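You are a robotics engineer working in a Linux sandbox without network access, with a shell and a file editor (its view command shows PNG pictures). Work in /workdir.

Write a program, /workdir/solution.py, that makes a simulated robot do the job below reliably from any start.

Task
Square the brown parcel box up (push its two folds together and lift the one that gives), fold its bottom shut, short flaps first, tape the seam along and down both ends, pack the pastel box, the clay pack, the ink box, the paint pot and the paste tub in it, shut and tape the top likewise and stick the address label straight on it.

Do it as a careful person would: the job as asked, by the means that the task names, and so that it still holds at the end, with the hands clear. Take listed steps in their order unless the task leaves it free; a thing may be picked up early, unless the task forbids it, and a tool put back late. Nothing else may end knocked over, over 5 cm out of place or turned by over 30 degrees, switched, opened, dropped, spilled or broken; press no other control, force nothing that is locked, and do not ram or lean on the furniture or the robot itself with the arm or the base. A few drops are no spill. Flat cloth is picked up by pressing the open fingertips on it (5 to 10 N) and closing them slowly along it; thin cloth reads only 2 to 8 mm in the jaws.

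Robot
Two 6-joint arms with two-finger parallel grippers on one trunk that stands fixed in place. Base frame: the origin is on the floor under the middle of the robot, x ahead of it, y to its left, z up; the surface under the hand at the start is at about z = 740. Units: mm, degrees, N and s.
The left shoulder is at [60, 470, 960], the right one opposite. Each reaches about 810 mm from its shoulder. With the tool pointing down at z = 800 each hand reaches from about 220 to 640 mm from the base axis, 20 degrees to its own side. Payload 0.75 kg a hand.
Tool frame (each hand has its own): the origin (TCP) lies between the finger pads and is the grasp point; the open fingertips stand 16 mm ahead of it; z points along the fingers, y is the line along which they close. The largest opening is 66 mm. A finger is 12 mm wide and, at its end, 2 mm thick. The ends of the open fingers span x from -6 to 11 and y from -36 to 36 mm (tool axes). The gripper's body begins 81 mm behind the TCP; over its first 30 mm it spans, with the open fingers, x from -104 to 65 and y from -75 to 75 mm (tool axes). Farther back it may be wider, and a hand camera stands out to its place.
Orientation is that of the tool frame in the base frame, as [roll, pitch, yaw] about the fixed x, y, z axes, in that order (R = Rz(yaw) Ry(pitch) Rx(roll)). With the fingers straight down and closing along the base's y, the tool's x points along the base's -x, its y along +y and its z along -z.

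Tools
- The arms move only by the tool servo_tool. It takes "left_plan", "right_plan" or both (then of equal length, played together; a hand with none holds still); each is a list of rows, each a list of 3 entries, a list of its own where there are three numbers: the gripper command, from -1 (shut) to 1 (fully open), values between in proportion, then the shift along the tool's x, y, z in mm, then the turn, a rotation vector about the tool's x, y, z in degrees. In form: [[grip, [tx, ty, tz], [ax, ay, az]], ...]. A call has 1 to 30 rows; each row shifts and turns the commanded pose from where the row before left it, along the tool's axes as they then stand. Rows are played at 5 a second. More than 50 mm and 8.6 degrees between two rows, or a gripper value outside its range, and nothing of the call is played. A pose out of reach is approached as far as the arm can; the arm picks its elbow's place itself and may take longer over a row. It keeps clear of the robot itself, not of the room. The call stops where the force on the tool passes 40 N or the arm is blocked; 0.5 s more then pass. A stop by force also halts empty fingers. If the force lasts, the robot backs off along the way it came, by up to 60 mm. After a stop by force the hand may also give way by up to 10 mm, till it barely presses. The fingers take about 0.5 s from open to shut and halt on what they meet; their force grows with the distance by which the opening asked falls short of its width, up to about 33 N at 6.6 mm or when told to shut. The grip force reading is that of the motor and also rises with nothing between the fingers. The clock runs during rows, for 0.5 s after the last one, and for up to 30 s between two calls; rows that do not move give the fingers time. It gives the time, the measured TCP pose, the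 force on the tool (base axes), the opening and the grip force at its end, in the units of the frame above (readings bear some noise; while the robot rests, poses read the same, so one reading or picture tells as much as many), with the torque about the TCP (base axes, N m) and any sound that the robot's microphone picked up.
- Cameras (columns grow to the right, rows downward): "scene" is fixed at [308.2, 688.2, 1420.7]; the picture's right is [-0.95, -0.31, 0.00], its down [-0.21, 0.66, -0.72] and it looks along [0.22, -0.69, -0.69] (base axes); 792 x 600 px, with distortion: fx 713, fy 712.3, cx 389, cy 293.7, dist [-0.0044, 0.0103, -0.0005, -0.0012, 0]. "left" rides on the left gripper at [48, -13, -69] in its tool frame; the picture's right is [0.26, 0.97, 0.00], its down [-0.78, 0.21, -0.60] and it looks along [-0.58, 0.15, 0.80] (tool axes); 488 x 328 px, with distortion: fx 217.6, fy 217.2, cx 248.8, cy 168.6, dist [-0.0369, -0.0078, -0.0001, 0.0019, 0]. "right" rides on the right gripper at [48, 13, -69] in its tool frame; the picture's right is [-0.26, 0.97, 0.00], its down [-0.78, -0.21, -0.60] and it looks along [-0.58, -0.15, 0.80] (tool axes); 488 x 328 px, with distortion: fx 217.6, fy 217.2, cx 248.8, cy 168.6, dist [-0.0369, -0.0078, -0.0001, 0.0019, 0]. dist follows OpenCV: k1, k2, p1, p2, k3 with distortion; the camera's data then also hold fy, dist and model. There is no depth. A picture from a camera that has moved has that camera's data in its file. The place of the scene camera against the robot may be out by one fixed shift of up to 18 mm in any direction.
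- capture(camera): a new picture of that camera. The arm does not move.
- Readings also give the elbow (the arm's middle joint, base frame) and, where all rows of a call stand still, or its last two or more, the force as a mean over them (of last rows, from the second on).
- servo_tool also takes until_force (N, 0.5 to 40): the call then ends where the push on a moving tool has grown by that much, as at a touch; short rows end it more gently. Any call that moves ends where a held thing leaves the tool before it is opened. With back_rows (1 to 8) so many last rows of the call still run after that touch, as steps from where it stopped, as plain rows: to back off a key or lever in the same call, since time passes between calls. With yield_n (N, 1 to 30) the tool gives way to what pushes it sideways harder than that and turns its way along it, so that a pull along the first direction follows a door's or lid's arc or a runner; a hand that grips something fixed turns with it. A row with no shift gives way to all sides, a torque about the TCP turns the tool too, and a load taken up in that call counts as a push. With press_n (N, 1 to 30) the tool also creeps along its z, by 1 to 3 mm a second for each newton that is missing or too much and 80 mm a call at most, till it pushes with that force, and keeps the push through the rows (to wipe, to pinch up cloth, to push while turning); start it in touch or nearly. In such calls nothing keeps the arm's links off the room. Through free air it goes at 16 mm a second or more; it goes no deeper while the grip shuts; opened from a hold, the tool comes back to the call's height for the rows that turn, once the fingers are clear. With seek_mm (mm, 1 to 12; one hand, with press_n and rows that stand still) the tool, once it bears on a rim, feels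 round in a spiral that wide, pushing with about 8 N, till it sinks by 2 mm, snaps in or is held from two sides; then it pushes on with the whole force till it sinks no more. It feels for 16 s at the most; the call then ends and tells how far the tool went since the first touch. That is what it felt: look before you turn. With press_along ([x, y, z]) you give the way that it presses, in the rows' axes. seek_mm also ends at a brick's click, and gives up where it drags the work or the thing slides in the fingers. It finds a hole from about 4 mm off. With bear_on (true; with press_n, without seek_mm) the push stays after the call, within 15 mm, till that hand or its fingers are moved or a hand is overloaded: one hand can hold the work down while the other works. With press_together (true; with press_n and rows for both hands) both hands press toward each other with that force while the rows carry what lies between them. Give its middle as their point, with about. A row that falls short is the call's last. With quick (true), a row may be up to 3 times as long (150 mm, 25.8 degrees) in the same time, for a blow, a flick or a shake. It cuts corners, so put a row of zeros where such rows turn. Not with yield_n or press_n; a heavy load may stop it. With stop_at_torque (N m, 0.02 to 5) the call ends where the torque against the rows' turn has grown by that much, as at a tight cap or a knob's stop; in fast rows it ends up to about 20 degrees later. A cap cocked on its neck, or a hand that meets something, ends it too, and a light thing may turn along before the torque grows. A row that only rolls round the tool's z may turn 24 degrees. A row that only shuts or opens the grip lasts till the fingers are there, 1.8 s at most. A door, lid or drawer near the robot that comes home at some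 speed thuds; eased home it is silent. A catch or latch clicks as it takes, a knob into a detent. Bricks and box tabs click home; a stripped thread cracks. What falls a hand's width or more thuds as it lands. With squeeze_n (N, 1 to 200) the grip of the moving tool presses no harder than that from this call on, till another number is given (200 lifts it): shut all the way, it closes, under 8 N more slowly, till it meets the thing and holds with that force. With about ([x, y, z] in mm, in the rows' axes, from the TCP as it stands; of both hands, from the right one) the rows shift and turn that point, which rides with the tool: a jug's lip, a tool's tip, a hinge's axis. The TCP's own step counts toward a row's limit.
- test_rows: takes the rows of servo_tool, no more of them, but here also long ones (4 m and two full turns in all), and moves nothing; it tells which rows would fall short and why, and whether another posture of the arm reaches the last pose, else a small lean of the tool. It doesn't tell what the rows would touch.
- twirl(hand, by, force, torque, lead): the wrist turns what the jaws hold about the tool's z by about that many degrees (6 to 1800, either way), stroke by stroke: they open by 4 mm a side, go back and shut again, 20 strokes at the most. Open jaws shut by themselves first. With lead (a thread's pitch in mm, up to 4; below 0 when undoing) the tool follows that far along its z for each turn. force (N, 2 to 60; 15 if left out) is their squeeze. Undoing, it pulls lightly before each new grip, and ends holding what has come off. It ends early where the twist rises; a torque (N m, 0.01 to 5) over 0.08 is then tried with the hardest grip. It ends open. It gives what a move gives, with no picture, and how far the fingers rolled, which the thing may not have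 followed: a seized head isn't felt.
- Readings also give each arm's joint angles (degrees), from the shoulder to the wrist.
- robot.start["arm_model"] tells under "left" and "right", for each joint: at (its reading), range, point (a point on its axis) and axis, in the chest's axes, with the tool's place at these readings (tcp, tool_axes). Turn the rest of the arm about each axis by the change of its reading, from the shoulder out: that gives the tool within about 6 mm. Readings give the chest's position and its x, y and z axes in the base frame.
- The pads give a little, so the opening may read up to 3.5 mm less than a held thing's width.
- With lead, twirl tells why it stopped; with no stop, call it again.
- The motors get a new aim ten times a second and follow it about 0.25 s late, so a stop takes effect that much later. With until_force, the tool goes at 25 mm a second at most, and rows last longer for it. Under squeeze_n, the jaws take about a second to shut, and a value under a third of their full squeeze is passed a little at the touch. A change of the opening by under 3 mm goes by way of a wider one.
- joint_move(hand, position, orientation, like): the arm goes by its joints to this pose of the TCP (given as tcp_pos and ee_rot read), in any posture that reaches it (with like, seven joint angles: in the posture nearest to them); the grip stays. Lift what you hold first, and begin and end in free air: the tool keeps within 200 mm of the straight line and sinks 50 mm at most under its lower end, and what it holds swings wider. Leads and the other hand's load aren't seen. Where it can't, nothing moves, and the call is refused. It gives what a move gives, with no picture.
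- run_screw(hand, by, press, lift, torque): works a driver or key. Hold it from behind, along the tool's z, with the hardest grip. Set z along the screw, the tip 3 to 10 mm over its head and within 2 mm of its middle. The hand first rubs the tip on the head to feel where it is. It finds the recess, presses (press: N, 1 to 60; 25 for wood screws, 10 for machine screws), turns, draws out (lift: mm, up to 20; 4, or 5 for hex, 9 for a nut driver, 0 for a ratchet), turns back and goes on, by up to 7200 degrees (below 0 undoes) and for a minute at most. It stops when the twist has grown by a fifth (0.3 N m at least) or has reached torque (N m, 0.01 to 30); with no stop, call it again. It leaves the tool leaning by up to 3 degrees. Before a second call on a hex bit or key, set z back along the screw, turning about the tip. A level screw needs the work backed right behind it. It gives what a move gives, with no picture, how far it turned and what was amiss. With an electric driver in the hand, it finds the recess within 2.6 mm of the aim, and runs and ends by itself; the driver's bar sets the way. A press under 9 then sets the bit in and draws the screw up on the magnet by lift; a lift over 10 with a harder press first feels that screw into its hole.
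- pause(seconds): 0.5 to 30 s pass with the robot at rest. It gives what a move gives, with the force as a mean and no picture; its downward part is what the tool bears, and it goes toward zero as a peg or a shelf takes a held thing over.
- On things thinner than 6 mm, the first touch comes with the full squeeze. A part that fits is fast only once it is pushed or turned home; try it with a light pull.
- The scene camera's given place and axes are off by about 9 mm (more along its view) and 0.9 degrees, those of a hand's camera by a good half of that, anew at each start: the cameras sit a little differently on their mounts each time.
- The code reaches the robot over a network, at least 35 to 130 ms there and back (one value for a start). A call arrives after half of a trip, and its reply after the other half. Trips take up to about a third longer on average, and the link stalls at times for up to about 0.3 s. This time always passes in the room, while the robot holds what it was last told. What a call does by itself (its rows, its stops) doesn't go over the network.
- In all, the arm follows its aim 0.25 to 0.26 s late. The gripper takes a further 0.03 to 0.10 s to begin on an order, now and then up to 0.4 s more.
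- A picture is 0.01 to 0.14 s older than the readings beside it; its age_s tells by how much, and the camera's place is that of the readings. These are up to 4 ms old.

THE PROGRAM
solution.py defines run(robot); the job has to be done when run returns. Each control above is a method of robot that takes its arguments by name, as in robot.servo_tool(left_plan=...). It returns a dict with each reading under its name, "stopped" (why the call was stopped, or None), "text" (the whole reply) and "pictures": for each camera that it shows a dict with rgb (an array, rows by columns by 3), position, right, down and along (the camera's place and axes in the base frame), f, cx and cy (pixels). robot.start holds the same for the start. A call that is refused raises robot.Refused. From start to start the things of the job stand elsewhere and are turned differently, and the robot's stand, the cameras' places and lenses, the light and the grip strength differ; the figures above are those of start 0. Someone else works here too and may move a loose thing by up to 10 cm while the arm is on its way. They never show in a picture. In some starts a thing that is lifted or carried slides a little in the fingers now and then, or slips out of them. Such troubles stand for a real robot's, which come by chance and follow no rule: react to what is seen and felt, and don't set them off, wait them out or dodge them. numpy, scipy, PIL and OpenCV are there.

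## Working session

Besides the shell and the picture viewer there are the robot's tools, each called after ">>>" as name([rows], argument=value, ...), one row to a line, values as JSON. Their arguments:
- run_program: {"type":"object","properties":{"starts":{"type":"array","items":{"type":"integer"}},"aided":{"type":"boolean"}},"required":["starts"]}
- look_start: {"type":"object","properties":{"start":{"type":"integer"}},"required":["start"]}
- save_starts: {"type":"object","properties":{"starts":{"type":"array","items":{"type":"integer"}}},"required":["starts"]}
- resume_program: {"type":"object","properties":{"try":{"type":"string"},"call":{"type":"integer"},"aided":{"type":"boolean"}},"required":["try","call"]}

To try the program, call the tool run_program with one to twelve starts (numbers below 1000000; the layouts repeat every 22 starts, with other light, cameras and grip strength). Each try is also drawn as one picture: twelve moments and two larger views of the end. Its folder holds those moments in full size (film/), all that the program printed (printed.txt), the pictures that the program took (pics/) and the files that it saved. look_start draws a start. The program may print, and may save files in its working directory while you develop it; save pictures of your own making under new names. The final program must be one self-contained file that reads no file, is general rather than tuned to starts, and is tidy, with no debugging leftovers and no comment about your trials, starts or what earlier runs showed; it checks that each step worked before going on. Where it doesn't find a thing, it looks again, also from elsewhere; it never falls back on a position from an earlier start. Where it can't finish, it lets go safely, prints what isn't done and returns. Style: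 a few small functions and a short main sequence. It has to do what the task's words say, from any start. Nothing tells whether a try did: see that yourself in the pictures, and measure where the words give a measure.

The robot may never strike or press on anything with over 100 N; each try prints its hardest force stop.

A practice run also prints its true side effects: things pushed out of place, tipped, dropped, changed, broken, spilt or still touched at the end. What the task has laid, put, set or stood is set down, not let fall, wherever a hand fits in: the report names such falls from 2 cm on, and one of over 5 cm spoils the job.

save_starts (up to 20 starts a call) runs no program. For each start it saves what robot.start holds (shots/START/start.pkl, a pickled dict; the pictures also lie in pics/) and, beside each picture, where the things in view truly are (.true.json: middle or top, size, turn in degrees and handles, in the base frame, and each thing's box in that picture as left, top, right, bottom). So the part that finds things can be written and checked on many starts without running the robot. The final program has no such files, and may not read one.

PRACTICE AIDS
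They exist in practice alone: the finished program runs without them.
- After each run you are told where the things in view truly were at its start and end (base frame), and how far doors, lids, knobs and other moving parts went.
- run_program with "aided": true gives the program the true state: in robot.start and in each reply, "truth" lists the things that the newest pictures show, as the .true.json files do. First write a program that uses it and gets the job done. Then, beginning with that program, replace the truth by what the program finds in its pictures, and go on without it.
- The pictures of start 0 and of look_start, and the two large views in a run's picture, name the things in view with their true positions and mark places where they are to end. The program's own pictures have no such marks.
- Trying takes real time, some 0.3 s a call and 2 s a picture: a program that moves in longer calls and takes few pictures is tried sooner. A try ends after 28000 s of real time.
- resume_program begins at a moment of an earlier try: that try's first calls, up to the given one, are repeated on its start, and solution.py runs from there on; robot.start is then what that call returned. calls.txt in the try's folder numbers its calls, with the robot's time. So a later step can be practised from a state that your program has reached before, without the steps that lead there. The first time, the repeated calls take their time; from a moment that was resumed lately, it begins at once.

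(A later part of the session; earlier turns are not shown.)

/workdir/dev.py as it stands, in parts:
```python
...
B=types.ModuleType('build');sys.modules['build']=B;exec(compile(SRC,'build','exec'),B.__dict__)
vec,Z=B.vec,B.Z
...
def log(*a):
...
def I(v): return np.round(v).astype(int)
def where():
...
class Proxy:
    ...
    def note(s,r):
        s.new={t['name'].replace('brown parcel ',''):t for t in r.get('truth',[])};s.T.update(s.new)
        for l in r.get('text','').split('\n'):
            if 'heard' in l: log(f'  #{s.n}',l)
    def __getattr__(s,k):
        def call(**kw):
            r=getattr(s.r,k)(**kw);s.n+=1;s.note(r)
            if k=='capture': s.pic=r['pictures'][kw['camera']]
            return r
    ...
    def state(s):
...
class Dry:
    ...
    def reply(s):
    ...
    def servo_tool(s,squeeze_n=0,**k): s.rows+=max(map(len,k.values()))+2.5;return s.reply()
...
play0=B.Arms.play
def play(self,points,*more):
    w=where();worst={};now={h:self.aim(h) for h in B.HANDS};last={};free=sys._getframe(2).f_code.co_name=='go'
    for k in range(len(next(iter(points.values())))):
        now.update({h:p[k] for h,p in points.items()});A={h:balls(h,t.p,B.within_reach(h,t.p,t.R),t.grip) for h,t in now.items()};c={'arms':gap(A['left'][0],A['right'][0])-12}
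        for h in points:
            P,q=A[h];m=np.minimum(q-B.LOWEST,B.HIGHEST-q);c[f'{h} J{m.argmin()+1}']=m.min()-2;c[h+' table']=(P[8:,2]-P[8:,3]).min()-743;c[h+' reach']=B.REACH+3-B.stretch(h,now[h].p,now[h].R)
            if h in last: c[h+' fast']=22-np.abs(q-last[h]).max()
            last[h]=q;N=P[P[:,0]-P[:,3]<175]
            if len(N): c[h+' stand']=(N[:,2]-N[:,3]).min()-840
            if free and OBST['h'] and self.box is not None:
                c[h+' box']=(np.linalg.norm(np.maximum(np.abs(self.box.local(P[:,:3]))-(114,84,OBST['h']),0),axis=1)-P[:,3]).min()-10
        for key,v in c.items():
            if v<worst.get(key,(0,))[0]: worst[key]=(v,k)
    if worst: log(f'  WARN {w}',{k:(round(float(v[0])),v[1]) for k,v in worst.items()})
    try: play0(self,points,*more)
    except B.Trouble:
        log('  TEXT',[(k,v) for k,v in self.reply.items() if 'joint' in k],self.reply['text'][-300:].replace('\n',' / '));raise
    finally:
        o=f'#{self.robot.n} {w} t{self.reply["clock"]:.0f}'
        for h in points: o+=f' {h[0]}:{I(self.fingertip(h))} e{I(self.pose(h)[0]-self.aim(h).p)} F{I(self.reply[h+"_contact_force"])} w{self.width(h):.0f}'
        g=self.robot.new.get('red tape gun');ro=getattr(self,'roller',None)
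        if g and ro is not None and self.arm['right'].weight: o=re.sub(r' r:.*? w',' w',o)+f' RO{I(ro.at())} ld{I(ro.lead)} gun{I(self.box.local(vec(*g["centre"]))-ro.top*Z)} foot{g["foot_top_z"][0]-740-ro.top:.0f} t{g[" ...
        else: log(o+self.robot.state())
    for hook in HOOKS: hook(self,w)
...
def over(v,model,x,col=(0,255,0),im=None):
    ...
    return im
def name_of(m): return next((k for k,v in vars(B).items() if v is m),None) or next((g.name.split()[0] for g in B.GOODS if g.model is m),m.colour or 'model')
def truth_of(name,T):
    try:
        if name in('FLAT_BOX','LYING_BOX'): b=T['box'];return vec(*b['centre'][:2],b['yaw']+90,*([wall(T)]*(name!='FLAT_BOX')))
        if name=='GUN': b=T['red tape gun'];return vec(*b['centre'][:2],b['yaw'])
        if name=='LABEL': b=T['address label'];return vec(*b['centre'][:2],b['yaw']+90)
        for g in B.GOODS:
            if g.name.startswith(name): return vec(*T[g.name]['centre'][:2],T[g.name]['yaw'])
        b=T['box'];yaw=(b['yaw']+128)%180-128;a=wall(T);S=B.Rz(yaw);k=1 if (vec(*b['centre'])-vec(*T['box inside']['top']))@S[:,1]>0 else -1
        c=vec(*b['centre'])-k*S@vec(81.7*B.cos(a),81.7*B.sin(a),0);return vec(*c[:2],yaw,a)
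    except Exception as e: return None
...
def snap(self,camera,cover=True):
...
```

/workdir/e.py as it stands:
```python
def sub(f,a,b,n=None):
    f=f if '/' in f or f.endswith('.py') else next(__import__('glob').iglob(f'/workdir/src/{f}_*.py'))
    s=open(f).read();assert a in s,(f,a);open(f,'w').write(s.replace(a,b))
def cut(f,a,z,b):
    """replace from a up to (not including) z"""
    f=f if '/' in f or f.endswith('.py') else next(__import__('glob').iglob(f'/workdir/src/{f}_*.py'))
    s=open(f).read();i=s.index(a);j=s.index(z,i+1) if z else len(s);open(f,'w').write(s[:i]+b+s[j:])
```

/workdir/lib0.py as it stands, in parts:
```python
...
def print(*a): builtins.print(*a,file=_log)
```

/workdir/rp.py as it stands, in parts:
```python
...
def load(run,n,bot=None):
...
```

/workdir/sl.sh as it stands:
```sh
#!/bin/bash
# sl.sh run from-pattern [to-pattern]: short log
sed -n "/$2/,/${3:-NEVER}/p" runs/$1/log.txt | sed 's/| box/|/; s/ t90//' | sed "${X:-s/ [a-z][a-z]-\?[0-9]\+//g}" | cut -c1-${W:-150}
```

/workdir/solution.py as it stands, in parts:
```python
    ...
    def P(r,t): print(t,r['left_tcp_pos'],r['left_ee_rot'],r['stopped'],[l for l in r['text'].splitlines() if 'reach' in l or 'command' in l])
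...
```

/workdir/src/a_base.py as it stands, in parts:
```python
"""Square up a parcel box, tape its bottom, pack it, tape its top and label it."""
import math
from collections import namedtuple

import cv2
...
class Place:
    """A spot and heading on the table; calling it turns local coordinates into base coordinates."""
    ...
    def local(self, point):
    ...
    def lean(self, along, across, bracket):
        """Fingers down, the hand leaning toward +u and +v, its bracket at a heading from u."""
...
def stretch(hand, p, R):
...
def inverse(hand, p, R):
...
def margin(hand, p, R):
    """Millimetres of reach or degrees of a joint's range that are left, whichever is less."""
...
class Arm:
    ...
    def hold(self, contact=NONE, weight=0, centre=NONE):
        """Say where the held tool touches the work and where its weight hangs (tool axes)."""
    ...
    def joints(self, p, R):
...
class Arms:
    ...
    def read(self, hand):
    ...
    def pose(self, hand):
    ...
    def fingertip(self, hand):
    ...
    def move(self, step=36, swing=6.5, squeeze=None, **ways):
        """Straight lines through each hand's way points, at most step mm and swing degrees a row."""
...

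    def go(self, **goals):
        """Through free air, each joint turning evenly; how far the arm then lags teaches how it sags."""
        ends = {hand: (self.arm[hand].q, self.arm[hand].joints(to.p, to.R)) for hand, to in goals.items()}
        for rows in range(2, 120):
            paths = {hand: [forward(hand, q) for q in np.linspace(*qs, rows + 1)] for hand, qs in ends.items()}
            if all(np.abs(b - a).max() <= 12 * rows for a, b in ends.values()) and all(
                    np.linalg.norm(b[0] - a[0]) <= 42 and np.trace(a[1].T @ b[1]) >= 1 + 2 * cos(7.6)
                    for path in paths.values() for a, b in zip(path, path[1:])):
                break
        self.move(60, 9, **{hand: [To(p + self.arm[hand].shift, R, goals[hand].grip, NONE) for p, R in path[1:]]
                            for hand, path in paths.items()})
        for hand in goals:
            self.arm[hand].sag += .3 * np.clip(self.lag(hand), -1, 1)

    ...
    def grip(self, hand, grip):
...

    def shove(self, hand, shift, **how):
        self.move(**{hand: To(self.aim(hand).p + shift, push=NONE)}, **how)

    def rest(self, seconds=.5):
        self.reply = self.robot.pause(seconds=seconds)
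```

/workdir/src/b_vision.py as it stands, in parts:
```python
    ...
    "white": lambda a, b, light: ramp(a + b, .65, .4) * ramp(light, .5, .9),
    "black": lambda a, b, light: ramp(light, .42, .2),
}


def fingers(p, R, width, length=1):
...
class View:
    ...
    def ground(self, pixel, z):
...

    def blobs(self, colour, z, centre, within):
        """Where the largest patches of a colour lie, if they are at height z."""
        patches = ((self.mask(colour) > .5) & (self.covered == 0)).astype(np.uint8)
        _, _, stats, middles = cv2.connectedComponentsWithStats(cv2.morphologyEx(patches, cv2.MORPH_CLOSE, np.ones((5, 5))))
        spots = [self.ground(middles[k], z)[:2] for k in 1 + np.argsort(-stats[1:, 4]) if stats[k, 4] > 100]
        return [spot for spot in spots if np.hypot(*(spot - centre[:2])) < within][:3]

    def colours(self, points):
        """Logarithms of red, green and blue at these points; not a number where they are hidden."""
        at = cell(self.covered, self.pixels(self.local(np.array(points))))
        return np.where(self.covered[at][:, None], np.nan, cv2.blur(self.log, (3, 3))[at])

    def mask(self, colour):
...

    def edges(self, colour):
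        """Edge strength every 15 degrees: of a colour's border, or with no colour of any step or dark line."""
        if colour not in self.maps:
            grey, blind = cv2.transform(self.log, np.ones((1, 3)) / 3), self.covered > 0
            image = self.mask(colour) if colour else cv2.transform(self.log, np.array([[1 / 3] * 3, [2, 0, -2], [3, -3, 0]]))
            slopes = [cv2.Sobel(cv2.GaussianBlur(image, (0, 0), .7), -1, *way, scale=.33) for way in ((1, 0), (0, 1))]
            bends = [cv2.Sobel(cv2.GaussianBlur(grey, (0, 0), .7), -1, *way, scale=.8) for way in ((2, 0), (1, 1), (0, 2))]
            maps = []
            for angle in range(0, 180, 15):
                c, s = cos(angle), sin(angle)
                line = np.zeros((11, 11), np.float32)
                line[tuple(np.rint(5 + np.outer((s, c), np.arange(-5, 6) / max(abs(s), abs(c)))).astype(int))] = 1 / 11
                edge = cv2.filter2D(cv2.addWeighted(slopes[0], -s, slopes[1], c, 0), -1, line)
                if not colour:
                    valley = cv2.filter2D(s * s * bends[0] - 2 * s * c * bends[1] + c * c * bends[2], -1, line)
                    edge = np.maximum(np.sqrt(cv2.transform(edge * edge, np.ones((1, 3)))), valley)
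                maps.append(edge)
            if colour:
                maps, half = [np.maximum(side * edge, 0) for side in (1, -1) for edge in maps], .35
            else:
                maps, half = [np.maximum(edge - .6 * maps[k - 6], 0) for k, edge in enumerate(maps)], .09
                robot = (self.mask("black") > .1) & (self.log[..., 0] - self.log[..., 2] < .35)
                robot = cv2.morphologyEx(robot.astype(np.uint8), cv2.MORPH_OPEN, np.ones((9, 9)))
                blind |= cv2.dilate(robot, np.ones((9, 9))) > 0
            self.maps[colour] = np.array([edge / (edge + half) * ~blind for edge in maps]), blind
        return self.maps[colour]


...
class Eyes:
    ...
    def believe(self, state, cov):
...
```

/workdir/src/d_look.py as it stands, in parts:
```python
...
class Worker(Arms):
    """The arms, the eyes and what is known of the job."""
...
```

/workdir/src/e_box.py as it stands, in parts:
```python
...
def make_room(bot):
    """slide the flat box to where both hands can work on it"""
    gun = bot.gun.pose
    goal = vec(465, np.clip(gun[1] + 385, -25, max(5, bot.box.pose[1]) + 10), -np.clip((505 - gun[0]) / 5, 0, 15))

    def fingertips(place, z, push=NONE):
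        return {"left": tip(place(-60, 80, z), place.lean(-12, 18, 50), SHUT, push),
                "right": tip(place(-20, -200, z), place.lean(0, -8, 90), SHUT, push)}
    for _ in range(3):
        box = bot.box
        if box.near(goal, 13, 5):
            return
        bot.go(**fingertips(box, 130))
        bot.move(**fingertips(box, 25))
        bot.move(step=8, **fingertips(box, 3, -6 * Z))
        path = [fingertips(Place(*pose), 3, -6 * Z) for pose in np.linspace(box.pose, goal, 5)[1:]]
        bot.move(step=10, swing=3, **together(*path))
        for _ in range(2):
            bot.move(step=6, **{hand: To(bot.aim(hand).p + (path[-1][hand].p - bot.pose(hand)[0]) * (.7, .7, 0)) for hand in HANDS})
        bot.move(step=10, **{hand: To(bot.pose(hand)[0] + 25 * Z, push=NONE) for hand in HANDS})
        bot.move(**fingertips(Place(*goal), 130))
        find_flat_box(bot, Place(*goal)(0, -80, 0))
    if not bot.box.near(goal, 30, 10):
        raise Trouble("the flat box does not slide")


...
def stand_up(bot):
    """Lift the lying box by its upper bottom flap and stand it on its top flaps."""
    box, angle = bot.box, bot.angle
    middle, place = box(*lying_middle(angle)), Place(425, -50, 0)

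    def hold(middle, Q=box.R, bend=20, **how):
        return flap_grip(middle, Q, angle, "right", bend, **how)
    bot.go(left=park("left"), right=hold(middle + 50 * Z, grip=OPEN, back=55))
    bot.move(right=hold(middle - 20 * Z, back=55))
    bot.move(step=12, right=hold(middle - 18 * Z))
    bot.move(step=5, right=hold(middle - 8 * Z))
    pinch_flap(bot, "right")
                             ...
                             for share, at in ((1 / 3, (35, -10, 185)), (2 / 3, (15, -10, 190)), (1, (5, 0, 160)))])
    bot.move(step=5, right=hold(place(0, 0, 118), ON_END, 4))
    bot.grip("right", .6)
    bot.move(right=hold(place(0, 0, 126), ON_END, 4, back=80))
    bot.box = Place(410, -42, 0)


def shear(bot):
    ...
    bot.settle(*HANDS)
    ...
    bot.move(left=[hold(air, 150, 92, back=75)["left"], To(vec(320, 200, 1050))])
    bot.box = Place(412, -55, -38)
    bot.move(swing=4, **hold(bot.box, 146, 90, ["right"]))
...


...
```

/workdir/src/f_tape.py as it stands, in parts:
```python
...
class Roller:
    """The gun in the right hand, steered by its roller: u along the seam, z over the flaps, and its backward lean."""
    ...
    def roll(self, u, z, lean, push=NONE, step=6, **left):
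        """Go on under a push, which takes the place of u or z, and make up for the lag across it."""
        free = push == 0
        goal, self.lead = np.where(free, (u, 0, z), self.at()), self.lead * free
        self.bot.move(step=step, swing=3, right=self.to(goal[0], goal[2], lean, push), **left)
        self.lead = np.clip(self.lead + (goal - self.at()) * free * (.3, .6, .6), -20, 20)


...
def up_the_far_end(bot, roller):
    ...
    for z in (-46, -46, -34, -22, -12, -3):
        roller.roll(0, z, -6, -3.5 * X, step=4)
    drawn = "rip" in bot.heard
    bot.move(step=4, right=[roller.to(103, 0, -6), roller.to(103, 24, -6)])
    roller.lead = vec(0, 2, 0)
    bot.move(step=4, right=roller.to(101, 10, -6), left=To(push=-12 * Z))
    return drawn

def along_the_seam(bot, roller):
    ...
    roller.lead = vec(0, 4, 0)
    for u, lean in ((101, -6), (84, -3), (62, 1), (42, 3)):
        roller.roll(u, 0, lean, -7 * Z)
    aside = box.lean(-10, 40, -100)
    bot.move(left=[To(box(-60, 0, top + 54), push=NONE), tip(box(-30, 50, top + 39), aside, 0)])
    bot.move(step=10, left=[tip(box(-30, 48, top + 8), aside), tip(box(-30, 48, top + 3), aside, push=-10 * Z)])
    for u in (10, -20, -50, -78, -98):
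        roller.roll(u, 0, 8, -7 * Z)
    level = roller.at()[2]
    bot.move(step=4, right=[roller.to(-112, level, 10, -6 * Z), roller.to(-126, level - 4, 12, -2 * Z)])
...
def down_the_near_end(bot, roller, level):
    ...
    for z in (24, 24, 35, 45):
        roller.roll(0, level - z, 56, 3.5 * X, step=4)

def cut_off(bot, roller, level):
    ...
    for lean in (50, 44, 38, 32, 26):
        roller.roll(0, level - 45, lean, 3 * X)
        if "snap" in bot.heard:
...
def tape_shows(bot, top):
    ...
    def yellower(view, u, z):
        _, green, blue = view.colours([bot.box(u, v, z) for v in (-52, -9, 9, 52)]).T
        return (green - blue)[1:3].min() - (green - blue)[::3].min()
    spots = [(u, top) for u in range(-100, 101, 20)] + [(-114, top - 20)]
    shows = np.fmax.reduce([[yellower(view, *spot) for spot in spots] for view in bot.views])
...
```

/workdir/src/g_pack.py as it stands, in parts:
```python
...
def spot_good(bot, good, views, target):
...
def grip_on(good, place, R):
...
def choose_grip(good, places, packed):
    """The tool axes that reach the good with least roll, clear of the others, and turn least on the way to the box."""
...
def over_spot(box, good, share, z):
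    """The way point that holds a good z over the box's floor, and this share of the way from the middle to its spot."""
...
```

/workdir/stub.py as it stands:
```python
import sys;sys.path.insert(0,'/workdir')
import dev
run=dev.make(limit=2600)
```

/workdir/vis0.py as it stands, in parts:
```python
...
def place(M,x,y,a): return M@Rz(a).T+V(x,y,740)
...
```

```bash
cd /workdir; cp stub.py solution.py; ls runs/*/label.pkl runs/*/tape_top.pkl runs/*/fold_top.pkl 2>/dev/null | tail; cat > p.py <<'E'
from e import *
sub('a','import math\n','import math\nimport re\n')
cut('a','    def play(self','    def go(self','''    def play(self, points, squeeze, tries=3):
        for hand, way in points.items():
            for to in way:
                self.arm[hand].joints(to.p, to.R)
        plans = {hand + "_plan": [self.arm[hand].row(to) for to in way] for hand, way in points.items()}
        self.reply = self.robot.servo_tool(**plans, **({"squeeze_n": squeeze} if squeeze else {}))
        self.heard += "".join(line for line in self.reply["text"].splitlines() if "heard" in line)
        stop = self.reply["stopped"]
        short = re.search(r"row (\\d+):.*short by ([\\d.]+) mm and ([\\d.]+) deg", self.reply["text"])
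        if stop or short:
            for hand in points:
                self.start_afresh(hand)
            if stop or not tries or float(short[2]) > 10 or float(short[3]) > 6:
                raise (Slipped if stop and "left the tool" in stop else Trouble)(stop or "a hand fell short")
            self.play({hand: way[min(int(short[1]), len(way) - 1):] for hand, way in points.items()}, squeeze, tries - 1)

    def start_afresh(self, hand):
        """After a call that was cut short, command the pose that the hand is in."""
        arm = self.arm[hand]
        arm.sent, arm.aim = self.read(hand), To(*self.pose(hand), arm.aim.grip, NONE)
        if not self.reply["stopped"]:
            self.reply = self.robot.joint_move(hand=hand, position=self.reply[hand + "_tcp_pos"],
                                               orientation=self.reply[hand + "_ee_rot"])

''')
sub('a','''        if stop or short:
            for hand in points:
                self.start_afresh(hand)
''','''        if stop or short:
            for hand in HANDS if stop else points:
                self.start_afresh(hand)
''')
cut('a','    def shove(self','    def rest(','''    def lower(self, hands, depth, lag, step=3):
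        """Go down by depth at the most, each hand until it is held up so much that it lags."""
        def behind(hand):
            return (self.pose(hand)[0] - self.aim(hand).p)[2]
        before = {hand: behind(hand) for hand in hands}
        for _ in range(depth // step):
            free = [hand for hand in hands if behind(hand) - before[hand] < lag]
            if free:
                self.move(**{hand: To(self.aim(hand).p - step * Z) for hand in free})

''')
sub('e','''    def fingertips(place, z, push=NONE):
        return {"left": tip(place(-60, 80, z), place.lean(-12, 18, 50), SHUT, push),
                "right": tip(place(-20, -200, z), place.lean(0, -8, 90), SHUT, push)}
''','''    def fingertips(place, left, right, push=NONE):
        return {"left": tip(place(-60, 80, left), place.lean(-12, 18, 50), SHUT, push),
                "right": tip(place(-20, -200, right), place.lean(0, -8, 90), SHUT, push)}
''')
sub('e','''        bot.go(**fingertips(box, 130))
        bot.move(**fingertips(box, 25))
        bot.move(step=8, **fingertips(box, 3, -6 * Z))
        path = [fingertips(Place(*pose), 3, -6 * Z) for pose in np.linspace(box.pose, goal, 5)[1:]]
''','''        bot.go(**fingertips(box, 130, 130))
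        bot.move(**fingertips(box, 17, 23))
        bot.lower(HANDS, 24, 2.5)
        heights = [bot.fingertip(hand)[2] - TABLE - 2 for hand in HANDS]
        path = [fingertips(Place(*pose), *heights, -6 * Z) for pose in np.linspace(box.pose, goal, 5)]
''')
sub('e','fingertips(Place(*goal), 130)','fingertips(Place(*goal), 130, 130)')
sub('e','''    bot.move(step=5, right=hold(place(0, 0, 118), ON_END, 4))
    bot.grip("right", .6)
    bot.move(right=hold(place(0, 0, 126), ON_END, 4, back=80))
''','''    bot.move(step=5, right=hold(place(0, 0, 138), ON_END, 4))
    bot.lower(["right"], 20, 6, 5)
    bot.grip("right", .6)
    bot.move(right=hold(place(0, 0, 132), ON_END, 4, back=80))
''')
sub('e','Place(412, -55, -38)','Place(403, -66, -38)')
cut('f','''        """Go on under a push''','''        self.bot.move(step=step''','''        """Go on under a push, which takes the place of u or z but not beyond them, and make up for the lag across it."""
        free, goal, at = push == 0, vec(u, 0, z), self.at()
        goal, self.lead = np.where((goal - at) * push > 0, at, goal), self.lead * free
''')
sub('f','roller.roll(0, z, -6, -3.5 * X, step=4)','roller.roll(110, z, -6, -3.5 * X, step=4)')
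sub('f','''    bot.move(step=4, right=[roller.to(103, 0, -6), roller.to(103, 24, -6)])
    roller.lead = vec(0, 2, 0)
    bot.move(step=4, right=roller.to(101, 10, -6), left=To(push=-12 * Z))
''','''    bot.move(step=4, right=[roller.to(103, 0, -6), roller.to(99, 24, -6)])
    roller.lead = vec(0, 2, 0)
    bot.move(step=4, right=[roller.to(97, 11, -6), roller.to(90, 10, -5, -3 * Z)], left=To(push=-12 * Z))
''')
sub('f','''    for u, lean in ((101, -6), (84, -3), (62, 1), (42, 3)):
        roller.roll(u, 0, lean, -7 * Z)
''','''    for u, lean in ((80, -3), (62, 1), (42, 3)):
        roller.roll(u, 9, lean, -7 * Z)
''')
sub('f','roller.roll(u, 0, 8, -7 * Z)\n    level = roller.at()[2]','roller.roll(u, 9, 8, -7 * Z)\n        levels.append(roller.at()[2])\n    level = np.median(levels)')
sub('f','    for u in (10, -20, -50, -78, -98):','    levels = []\n    for u in (10, -20, -50, -78, -98):')
sub('f','roller.roll(0, level - z, 56, 3.5 * X, step=4)','roller.roll(-110, level - z, 56, 3.5 * X, step=4)')
sub('f','roller.roll(0, level - 45, lean, 3 * X)','roller.roll(-106, level - 45, lean, 3 * X)')
sub('f','''        return (green - blue)[1:3].min() - (green - blue)[::3].min()
''','''        facing = z == top or bot.box.local(view.eye)[0] < -140
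        return (green - blue)[1:3].min() - np.fmin(*(green - blue)[::3]) if facing else np.nan
''')
sub('dev.py',"c[h+' reach']=B.REACH+3-","c[h+' reach']=594-")
sub('dev.py',"log('  TEXT',[(k,v) for k,v in self.reply.items() if 'joint' in k],self.reply['text'][-300:].replace('\\n',' / '));raise","log('  TEXT',[(k,v) for k,v in self.reply.items() if 'angles' in k]);raise")
sub('dev.py',"if 'heard' in l:","if 'heard' in l or 'short by' in l:")
E
python3 p.py; NOMALLOC=1 python3 dry.py 11 9 7 20 2>&1 | cut -c1-170
```

```text
runs/083_start9/fold_top.pkl
-- 11
 WARN pick_good:6 {'left reach': (-8 5)}
 WARN pick_good:7 {'left reach': (-1 0)}
 WARN put_in:3 {'left reach': (-2 9)}
 WARN put_in:5 {'left reach': (-2 3)}
 WARN put_in:12 {'left reach': (-2 10)}
 WARN put_in:3 {'left reach': (-1 11)}
 WARN put_in:12 {'left reach': (-1 14)}
DONE 23s
sim s 744.8
-- 9
 WARN pick_good:6 {'left reach': (-7 3)}
 WARN put_in:3 {'left reach': (-2 6)}
 WARN put_in:5 {'left reach': (-2 3)}
 WARN put_in:12 {'left reach': (-2 10)}
 WARN put_in:3 {'left reach': (-1 9)}
 WARN put_in:12 {'left reach': (-1 14)}
DONE 26s
sim s 770.8
-- 7
 WARN put_in:3 {'left reach': (-2 7)}
 WARN put_in:5 {'left reach': (-2 3)}
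 WARN put_in:12 {'left reach': (-2 10)}
 WARN put_in:3 {'left reach': (-1 11)}
 WARN put_in:12 {'left reach': (-1 14)}
DONE 23s
sim s 751.2
-- 20
 WARN put_in:3 {'left reach': (-2 7)}
 WARN put_in:5 {'left reach': (-2 3)}
 WARN put_in:12 {'left reach': (-2 10)}
 WARN put_in:3 {'left reach': (-1 11)}
 WARN put_in:12 {'left reach': (-1 14)}
 WARN stick_label:17 {'right J2': (0 5)}
 WARN stick_label:19 {'right J2': (0 0)}
 WARN stick_label:20 {'right J2': (-6 7) 'right reach': (-11 9)}
DONE 20s
sim s 742.5
```

```bash
cd /workdir; cat > t1.py <<'E'
import os;os.environ['NOMALLOC']='1'
from dev import *
class Bot: pass
for top,pl in ((176,(424,-38,-38)),(176,(415,-49,-38)),(176,(410,-60,-38)),(95,(408,-22,-32)),(95,(420,-5,-32)),(95,(410,-25,-32)),(95,(405,-40,-36))):
    b=Bot();b.box=B.Place(*pl);b.arm={'right':B.Arm('right',(vec(300,-300,1000),B.DOWN))};r=B.Roller(b,top);o=[]
    for u,z,l in ((170,70,-8),(140,24,0),(140,-46,-6),(99,24,-6),(-98,13,8),(-126,9,12),(-134,5,16),(-135,1,50),(-122,-11,56),(-110,-32,56),(-106,-32,38),(-106,-32,26),(-148,-32,38),(-175,-25,26),(-180,45,5)):
        t=r.to(u,z,l);q=B.inverse('right',t.p,t.R);o.append(f"{B.stretch('right',t.p,t.R):.0f}/{np.minimum(q-B.LOWEST,B.HIGHEST-q).min():.0f}")
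    print(top,pl,*o)
E
python3 t1.py; grep -h "fit model.*left ok" runs/08[36]*/log.txt | grep -v "x\[4[0-9]\.\|x\[5[0-9]\.\|x\[3[0-9]\." | cut -c1-110 | head -20; W=220 ./sl.sh 086_start6 'EXC' | head; grep -B4 -A1 TEXT runs/086_start6/log.txt | cut -c1-250
```

```text
176 (424, -38, -38) 635/9 583/41 558/41 579/43 554/50 562/47 567/44 608/9 603/13 590/19 566/35 551/43 587/27 584/33 588/37
176 (415, -49, -38) 625/9 572/46 547/45 568/46 543/51 551/50 556/48 598/21 593/19 580/22 555/38 540/46 577/31 574/37 577/45
176 (410, -60, -38) 618/9 565/48 539/47 560/49 533/50 541/53 546/51 588/26 582/24 569/26 544/41 529/49 567/34 564/40 568/50
95 (408, -22, -32) 609/9 555/42 542/36 551/42 505/35 511/38 516/41 563/25 563/21 553/22 521/37 504/41 542/32 535/39 533/44
95 (420, -5, -32) 625/9 572/36 560/32 568/37 523/37 529/40 533/43 579/21 578/17 569/18 538/33 522/41 558/28 552/34 550/46
95 (410, -25, -32) 610/9 555/41 543/36 551/42 504/35 509/38 514/41 560/26 559/22 549/23 518/38 502/40 539/33 532/39 531/44
95 (405, -40, -36) 584/36 532/43 516/38 528/44 498/36 508/40 514/43 572/23 572/19 561/20 525/36 505/44 548/31 539/38 530/45
 fit model #116 left ok q0.72 n49 s23 x[419.4 -40.5 -36. ] err[-4.8 4. 0. ] 0.1s
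 fit model #128 left ok q0.78 n51 s26 x[426.8 -42.9 -37.7] err[3.9 1.4 -0.7] 0.1s
 fit model #127 left ok q0.71 n46 s20 x[430.5 -44.7 -33.7] err[-2.1 2.5 0.3] 0.1s
 fit model #140 left ok q0.75 n48 s24 x[427.2 -53.1 -35.8] err[-4.9 -3.3 -0.8] 0.1s
 fit model #133 left ok q0.68 n48 s20 x[422.9 -53.5 -37.2] err[-1.5 3.4 0.8] 0.1s
 fit model #127 left ok q0.72 n48 s22 x[427.5 -41.4 -35.7] err[-4. 3. -0.7] 0.1s
 fit model #127 left ok q0.79 n49 s26 x[426.5 -38.4 -33.1] err[-4.6 5.2 -0.1] 0.1s
 fit model #131 left ok q0.79 n48 s25 x[422.5 -51.2 -36.7] err[-5.9 7.5 0.3] 0.1s
 fit model #129 left ok q0.71 n46 s20 x[426. -46.6 -35.2] err[-3.4 2.3 0.8] 0.1s
 fit model #127 left ok q0.74 n53 s25 x[433.5 -52.7 -34.7] err[1.7 -7. -0.7] 0.1s
EXC Trouble('stopped in row 3 (right hand): the force on the tool passed its limit at 40 N (the readings are from after the stop); the commanded pose is now the measured one') ['tape_bottom:1253' 'tape_seam:1235' 'run_ta
 WARN down_the_near_end:5 {'right reach': (-5 5)}
#306 down_the_near_end:5 t627 w22 RO[-132 15 -2] ld[0 0 0] gun[-218 7 110] foot-26 t93
 WARN down_the_near_end:5 {'right reach': (-1 0)}
#307 down_the_near_end:5 t628 w22 RO[-133 0 -8] ld[-1 -9 -5] gun[-220 -4 104] foot-31 t92
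 TEXT [('left_joint angles' [36.6 41.8 0.0 57.7 41.6 74.7 -113.2]) ('right_joint angles' [94.4 58.8 0.0 30.9 -68.8 84.9 22.8]) ("left joints allow a turn about the tool's z of" [60.0 -280.0]) ("right joints allow a turn about the tool's z of" [150.0 
#308 down_the_near_end:6 t630 w22 l:[428 20 925] e[0 0 0] F[4 -2 3] w33 RO[-126 -7 -51] ld[-2 -9 -6] gun[-214 -4 59] foot-74 t90
```

```bash
cd /workdir; cat > t2.py <<'E'
import os;os.environ['NOMALLOC']='1'
from dev import *
L=pickle.load(open('layouts.pkl','rb'))
PARTS=np.array([(0,-60,-85),(0,60,-85),(-82,0,-115),(-40,0,-118),(0,0,-150),(0,0,-200),(0,0,-20)])
def clr(box,p,R): return min(np.linalg.norm(np.maximum(np.abs(box.local(p+d+PARTS@R.T))-(114,84,175),0),axis=1).min()-28 for d in (0*Z,-80*R[:,2]))
for n in range(22):
    T=L[n];pl={g.name:B.Place(*truth_of(g.name.split()[0],T)) for g in B.GOODS};o=[]
    for g in B.GOODS:
        packed=B.inverse('left',*B.over_spot(B.PACKING,g,1,60)[:2])[5]
        try:
            k,roll=B.choose_grip(g,pl,packed,*([B.PACKING] if B.choose_grip.__code__.co_argcount>3 else []));P=pl[g.name]
            R=B.Rz(P.yaw+k)@B.Rx(roll)@B.Ry(g.tool[1])@B.UPRIGHT;p=B.grip_on(g,P,R)
            o.append(f'({P.pose[0]:.0f},{P.pose[1]:.0f}) r{roll} c{clr(B.PACKING,p,R):.0f} m{min(B.margin("left",p,R),B.margin("left",p-80*R[:,2],R)):.0f}')
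        except B.Trouble as e: o.append('XXX')
        del pl[g.name]
    print(n,' | '.join(o))
E
python3 t2.py; W=200 ./sl.sh 086_start16 '== pack' | tail -12
```

```text
0 (565,349) r0 c235 m28 | (474,357) r0 c126 m24 | (399,329) r0 c177 m24 | (517,261) r0 c39 m12 | (565,349) r0 c260 m15
1 (410,336) r0 c152 m26 | (493,296) r0 c77 m21 | (573,296) r0 c223 m24 | (486,401) r0 c185 m10 | (410,336) r0 c182 m25
2 (557,370) r0 c227 m24 | (469,343) r0 c129 m13 | (411,288) r0 c148 m33 | (546,271) r0 c61 m12 | (557,370) r0 c275 m20
3 (339,301) r0 c92 m25 | (409,242) r0 c-1 m29 | (487,222) r0 c121 m30 | (429,345) r0 c110 m9 | (339,301) r0 c126 m34
4 (565,387) r0 c216 m29 | (592,299) r0 c126 m20 | (647,241) r0 c156 m21 | (664,376) r0 c184 m14 | (565,387) r0 c294 m18
5 (528,401) r0 c246 m23 | (439,378) r0 c145 m15 | (378,326) r0 c169 m29 | (512,302) r0 c73 m17 | (528,401) r0 c291 m28
6 (370,366) r0 c163 m36 | (421,290) r0 c51 m36 | (490,249) r0 c147 m25 | (468,384) r0 c161 m15 | (370,366) r0 c196 m33
7 (655,228) r18 c123 m9 | (610,309) r0 c138 m13 | (544,354) r0 c200 m6 | (555,219) r0 c24 m12 | (655,228) r0 c191 m6
8 (387,393) r0 c198 m29 | (406,303) r0 c48 m32 | (456,240) r0 c81 m6 | (485,373) r0 c150 m10 | (387,393) r0 c227 m32
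9 (615,277) r0 c145 m6 | (563,353) r0 c156 m23 | (493,392) r0 c277 m27 | (517,258) r0 c39 m15 | (615,277) r0 c215 m14
10 (539,251) r0 c126 m21 | (475,317) r0 c94 m30 | (399,345) r0 c195 m39 | (445,216) r0 c-22 m15 | (539,251) r0 c160 m14
11 (524,411) r0 c211 m17 | (508,320) r0 c106 m19 | (529,243) r0 c147 m29 | (607,355) r0 c145 m8 | (524,411) r0 c298 m30
12 (510,388) r0 c186 m14 | (477,302) r0 c82 m13 | (484,222) r0 c118 m32 | (581,318) r0 c107 m15 | (510,388) r0 c271 m33
13 (453,247) r0 c85 m16 | (544,252) r0 c135 m21 | (614,291) r0 c206 m26 | (488,341) r0 c112 m9 | (453,247) r0 c120 m34
14 (519,267) r0 c141 m28 | (610,259) r0 c181 m20 | (685,287) r0 c245 m8 | (568,355) r0 c135 m15 | (519,267) r0 c166 m22
15 (418,248) r0 c45 m6 | (493,301) r12 c144 m10 | (532,371) r0 c274 m20 | (398,347) r0 c99 m7 | (418,248) r0 c83 m9
16 (394,222) r0 c-3 m13 | (450,295) r-6 c63 m10 | (465,374) r0 c248 m36 | (346,309) r0 c27 m7 | (394,222) r0 c71 m14
17 (516,298) r0 c164 m32 | (429,328) r0 c78 m31 | (349,320) r0 c155 m29 | (447,225) r0 c-21 m9 | (516,298) r0 c193 m24
18 (621,242) r6 c119 m8 | (575,321) r0 c134 m20 | (508,365) r0 c259 m23 | (522,230) r0 c18 m11 | (621,242) r0 c186 m9
19 (452,281) r0 c118 m17 | (544,283) r0 c166 m23 | (615,320) r0 c236 m26 | (491,374) r0 c141 m14 | (452,281) r0 c150 m36
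20 (408,384) r0 c139 m9 | (389,294) r0 c34 m19 | (409,216) r0 c76 m19 | (490,325) r0 c87 m14 | (408,384) r0 c225 m29
21 (458,379) r0 c208 m33 | (494,295) r0 c84 m31 | (555,242) r0 c43 m19 | (558,378) r0 c161 m11 | (458,379) r0 c215 m19
#207 look:2 t426 l:[404 280 941] e[0 0 1] F[-3 2 0] w66 |[412 101 787] y-25
#208 look:2 t428 l:[475 309 963] e[1 -1 1] F[-3 2 0] w66 |[412 101 787] y-25
 fit pastel #210 left ok q0.53 n9 s2 x[362.2 201.9 79. ] err[-31.8 -20.1 -93. ] 0.2s
 fit clay #210 left ok q0.40 n14 s2 x[444.8 297.7 -5.2] err[-5.2 2.7 -177.2] 0.1s
 fit ink #210 left ok q0.37 n17 s3 x[460.3 374.3 -4.3] err[-4.7 0.3 -176.3] 0.3s
 fit paint #210 left ok q0.71 n17 s9 x[342.2 311.3 0.1] err[-3.8 2.3 98.1] 0.2s
 fit paste #210 left ok q0.52 n17 s5 x[368.4 387.2 0.2] err[-25.6 165.2 -171.8] 0.1s
#211 pick_good:6 t437 l:[392 198 925] e[1 -2 1] F[-3 4 -1] w66 |[412 101 787] y-25
#212 pick_good:6 t439 l:[357 175 920] e[-1 0 1] F[-4 4 -1] w66 |[412 101 787] y-25
 TEXT [('left_joint angles' [52.3 28.1 0.0 86.7 -14.9 77.4 132.9]) ('right_joint angles' [28.4 -11.4 0.0 106.4 -1.2 84.3 27.6]) ("left joints allow a turn about the tool's z of" [300.0 -40.0])] est po
#213 pick_good:7 t441 l:[361 169 867] e[0 0 0] F[-1 2 3] w66 |[414 99 787] y-25
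EXC Trouble('stopped in row 3 (left hand): the force on the tool passed its limit at 46 N (the readings are from after the stop); the commanded pose is now the measured one') ['pack:1430' 'pack_good:1
```

```bash
cd /workdir; sed -i 's/next((g.name.split()\[0\] for g in B.GOODS if g.model is m)/next((g.name.replace(" ","_") for g in B.GOODS if g.model is m)/; s/if g.name.startswith(name): return/if g.name.replace(" ","_")==name: return/' dev.py; sed -i "s/g.name.split()\[0\]/g.name.replace(' ','_')/" t2.py; ls runs/08[36]*/ov/*ink*; ls runs/08[36]*/ov/*ink* | awk 'NR%2==1' | head -9 | xargs python3 mont.py v/a.png 3 1
```

```text
runs/083_start0/ov/211_ink.jpg
runs/083_start0/ov/231_ink.jpg
runs/083_start0/ov/249_ink.jpg
runs/083_start0/ov/253_ink.jpg
runs/083_start0/ov/257_ink.jpg
runs/083_start0/ov/261_ink.jpg
runs/083_start9/ov/237_ink.jpg
runs/083_start9/ov/255_ink.jpg
runs/083_start9/ov/273_ink.jpg
runs/083_start9/ov/278_ink.jpg
runs/086_start16/ov/210_ink.jpg
runs/086_start8/ov/278_ink.jpg
runs/086_start8/ov/296_ink.jpg
runs/086_start8/ov/316_ink.jpg
runs/086_start8/ov/320_ink.jpg
runs/086_start8/ov/323_ink.jpg
runs/086_start8/ov/327_ink.jpg
runs/086_start8/ov/331_ink.jpg
runs/086_start8/ov/334_ink.jpg
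runs/086_start8/ov/338_ink.jpg
runs/086_start8/ov/342_ink.jpg
runs/086_start8/ov/347_ink.jpg
runs/086_start8/ov/351_ink.jpg
runs/086_start8/ov/355_ink.jpg
runs/086_start8/ov/358_ink.jpg
runs/086_start8/ov/362_ink.jpg
runs/086_start8/ov/366_ink.jpg
runs/086_start8/ov/369_ink.jpg
```

View /workdir/v/a.png

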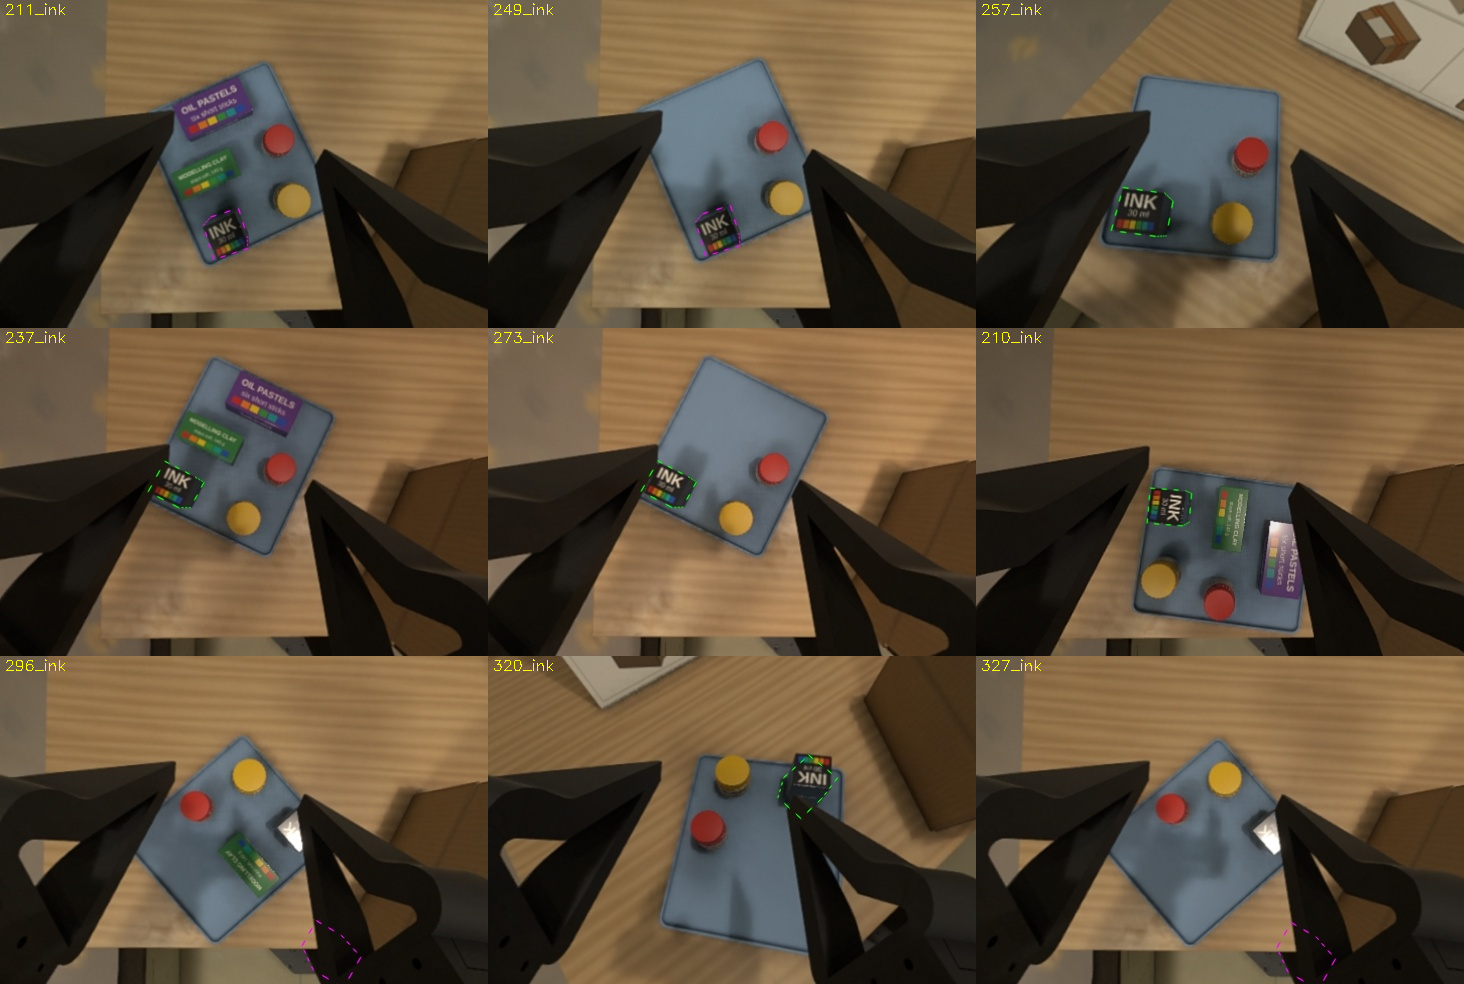

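```bash
cd /workdir; cat > p.py <<'E'
from e import *
cut('b','    def blobs(','    def colours(','''    def patches(self, colour):
        """Convex outlines of the patches of a colour that are small enough to be a thing, the largest first."""
        inside = ((self.mask(colour) > .5) & (self.covered == 0)).astype(np.uint8)
        rings, _ = cv2.findContours(cv2.morphologyEx(inside, cv2.MORPH_CLOSE, np.ones((3, 3))), cv2.RETR_EXTERNAL, cv2.CHAIN_APPROX_SIMPLE)
        hulls = [cv2.convexHull(ring) for ring in rings if ring[..., 1].max() < len(inside) - 6]
        return sorted((hull for hull in hulls if 100 < cv2.contourArea(hull) < 25000), key=cv2.contourArea, reverse=True)

    def blobs(self, colour, z, centre, within):
        """Where the largest patches of a colour lie, if they are at height z."""
        moments = map(cv2.moments, self.patches(colour))
        spots = [self.ground(vec(m["m10"], m["m01"]) / m["m00"], z)[:2] for m in moments]
        return [spot for spot in spots if np.hypot(*(spot - centre[:2])) < within][:3]

''')
sub('b','''    def edges(self, colour):''','''    def solid(self, colour):
        """The mask of a colour, with what is printed on its patches filled in."""
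        filled = np.zeros(self.covered.shape, np.float32)
        for hull in self.patches(colour) if colour in PRINTED else ():
            cv2.fillConvexPoly(filled, hull, 1)
        return np.maximum(self.mask(colour), cv2.blur(cv2.erode(filled, np.ones((2, 2))), (2, 2)))

    def edges(self, colour):''')
sub('b','image = self.mask(colour) if colour','image = self.solid(colour) if colour')
sub('b','''.42, .2),
}
''','''.42, .2),
}
PRINTED = ("purple", "green", "black")
''')
E
python3 p.py; cat > t3.py <<'E'
from dev import *
from multiprocessing import Pool
class Fake:
    def capture(s,camera): return {'pictures':{camera:s.d['pic']}}
def load(f):
    d=pickle.load(open(f,'rb'));d['pic']['rgb']=cv2.imdecode(d['pic']['rgb'],1)[:,:,::-1].copy();r=Fake();r.start=d['r'];r.d=d
    a=B.Worker(r);a.eyes.believe(d['state'][:36],d['cov'][:36,:36]);return d,a,a.eyes.snap(d['cam'])
def one(f):
    d,a,v=load(f);o=[];im=v.rgb.copy();st=a.eyes.state,a.eyes.cov
    for g in B.GOODS:
        t=truth_of(g.name.replace(' ','_'),d['T'])
        if t is None or t[1]<170 or not glob.glob(f[:-4]+'_'+g.name.split()[0]+'*.jpg'): continue
        a.eyes.believe(*st);a.eyes.last=None;v.fix=v.link@a.eyes.state[:36]
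        x=B.spot_good(a,g,[v],vec(520,310,770));m=a.eyes.last
        if m is None: o.append(f'{g.name[:5]} none');continue
        e=m.x[:3]-t;e[2]=(e[2]+g.symmetry/2)%g.symmetry-g.symmetry/2 if g.symmetry>15 else 0
        o.append(f'{g.name[:5]} q{m.quality:.2f} n{m.seen} {I(e)}');over(v,g.model,m.x,(0,255,0) if x is not None else(255,0,255),im)
    n=f.split('/');n=n[1][1:].replace('_start','s')+'_'+n[3][:3];cv2.imwrite(f'v/g{n}.jpg',im[:,:,::-1]);return n+' '+d['where'][:4]+' '+re.sub(r'\[ +','[',re.sub(' +',' ',' | '.join(o)))
if __name__=='__main__':
    F=sorted({f[:f.index('/ov/')+7]+'.pkl' for k in('ink','pastel','clay','paint','paste') for f in glob.glob(f'runs/{sys.argv[1]}*/ov/*_{k}*.jpg')})
    for l in Pool(4).map(one,F): print(l)
E
nproc; python3 t3.py '08[36]'
```

```text
2
83s0_211 look paste q0.69 n17 [-2 -1 1] | clay q0.69 n16 [-3 -1 -1] | ink b q0.48 n16 [-3 -2 -8] | paint q0.71 n17 [-3 0 0] | paste q0.61 n17 [-2 0 0]
83s0_216 pick paste q0.71 n36 [-1 -1 1] | paste q0.68 n9 [1 4 0]
83s0_231 look clay q0.68 n16 [-2 -1 1] | ink b q0.49 n16 [-3 -2 -8] | paint q0.71 n17 [-2 0 0] | paste q0.59 n14 [-1 -1 0]
83s0_235 pick clay q0.72 n31 [0 -2 1]
83s0_249 look ink b q0.47 n16 [-3 -2 -8] | paint q0.71 n17 [-3 0 0] | paste q0.59 n16 [-1 0 0]
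83s0_253 look ink b none | paint q0.71 n17 [-3 0 0] | paste q0.69 n11 [-3 0 0]
83s0_257 look ink b q0.60 n19 [-2 -1 3] | paint q0.71 n17 [-3 1 0] | paste q0.68 n17 [-1 1 0]
83s0_261 pick ink b q0.64 n27 [-1 -1 -2]
83s0_275 look paint q0.71 n17 [-2 0 0] | paste q0.60 n15 [-1 -1 0]
83s0_281 pick paint q0.67 n17 [-3 -4 0]
83s0_297 look paste q0.60 n13 [-1 -1 0]
83s0_301 pick paste q0.69 n17 [-3 0 0]
83s9_237 look paste q0.69 n18 [-6 -6 -2] | clay q0.65 n14 [-4 -4 -3] | ink b q0.55 n13 [-2 0 -3] | paint q0.71 n17 [-7 -2 0] | paste q0.56 n15 [-4 -1 0]
83s9_243 pick paste q0.71 n36 [-4 -5 -1] | paste q0.62 n7 [-1 -6 0]
83s9_255 look clay q0.64 n15 [-5 -5 -3] | ink b q0.49 n14 [-3 -3 -2] | paint q0.71 n17 [-7 -3 0] | paste q0.57 n15 [-4 -1 0]
83s9_258 pick clay q0.70 n30 [-4 -8 -1]
83s9_273 look ink b q0.55 n15 [-5 -4 -4] | paint q0.71 n17 [-8 -3 0] | paste q0.56 n15 [-5 -2 0]
83s9_278 pick ink b q0.61 n26 [-4 -5 -2]
83s9_293 look paint q0.71 n17 [-8 -3 0] | paste q0.57 n15 [-5 -2 0]
83s9_299 pick paint q0.67 n17 [-6 -9 0]
83s9_315 look paste q0.57 n15 [-5 -2 0]
83s9_318 pick paste q0.67 n17 [-7 -4 0]
86s16_210 look paste q0.61 n9 [-32 -21 87] | clay q0.41 n14 [-6 1 -1] | ink b q0.42 n17 [0 5 -5] | paint q0.71 n17 [-2 1 0] | paste q0.52 n17 [-1 0 0]
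86s8_278 look paste q0.64 n18 [-1 3 -1] | clay q0.53 n16 [0 2 2] | ink b q0.21 n15 [-33 129 -43] | paint q0.71 n17 [-2 1 0] | paste q0.70 n17 [-2 2 0]
86s8_282 pick paste q0.70 n33 [-3 -1 0] | paste q0.68 n8 [-3 1 0]
86s8_296 look clay q0.54 n16 [1 3 2] | ink b none | paint q0.71 n17 [0 1 0] | paste q0.69 n17 [-1 3 0]
86s8_300 pick clay q0.70 n29 [2 8 0]
86s8_316 look ink b none | paint q0.71 n17 [-1 1 0] | paste q0.70 n17 [-1 3 0]
86s8_320 look ink b q0.52 n12 [-4 14 -16] | paint q0.71 n17 [-1 0 0] | paste q0.70 n17 [0 0 0]
86s8_323 pick ink b q0.49 n25 [-3 7 31]
86s8_327 look ink b none | paint q0.72 n17 [0 2 0] | paste q0.69 n17 [-1 3 0]
86s8_331 look ink b q0.49 n11 [-6 12 1] | paint q0.71 n17 [0 1 0] | paste q0.69 n17 [1 0 0]
86s8_334 pick ink b q0.40 n25 [-4 14 35]
86s8_338 look ink b none | paint q0.71 n17 [-1 2 0] | paste q0.69 n17 [-1 3 0]
86s8_342 look ink b q0.49 n11 [-6 13 1] | paint q0.71 n17 [0 1 0] | paste q0.70 n17 [1 1 0]
86s8_347 pick ink b q0.42 n25 [-3 14 35]
86s8_351 look ink b none | paint q0.71 n17 [0 2 0] | paste q0.69 n17 [0 4 0]
86s8_355 look ink b q0.50 n11 [-7 14 1] | paint q0.71 n17 [0 2 0] | paste q0.69 n17 [0 1 0]
86s8_358 pick ink b q0.45 n26 [-6 13 -12]
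86s8_362 look ink b none | paint q0.72 n17 [0 3 0] | paste q0.69 n17 [0 4 0]
86s8_366 look ink b q0.49 n11 [-6 13 2] | paint q0.71 n17 [0 2 0] | paste q0.69 n17 [1 1 0]
86s8_369 pick ink b q0.49 n25 [-3 9 31]
```

```bash
cd /workdir; cat > t4.py <<'E'
from t3 import *
fs=[('086_start8',323,'black'),('086_start8',334,'black'),('083_start0',249,'black'),('086_start16',210,'purple')]
rows=[]
for r,n,c in fs:
    d,a,v=load(f'runs/{r}/ov/{n}.pkl');g=cv2.imread(f"v/g{r[1:].replace('_start','s')}_{n}.jpg")
    m=np.dstack([v.solid(c)*255,v.mask(c)*255,v.covered*90]).astype(np.uint8)
    rows.append(np.vstack([g,m]))
cv2.imwrite('v/a.png',np.hstack(rows))
E
python3 t4.py
```

```text
(no output)
```

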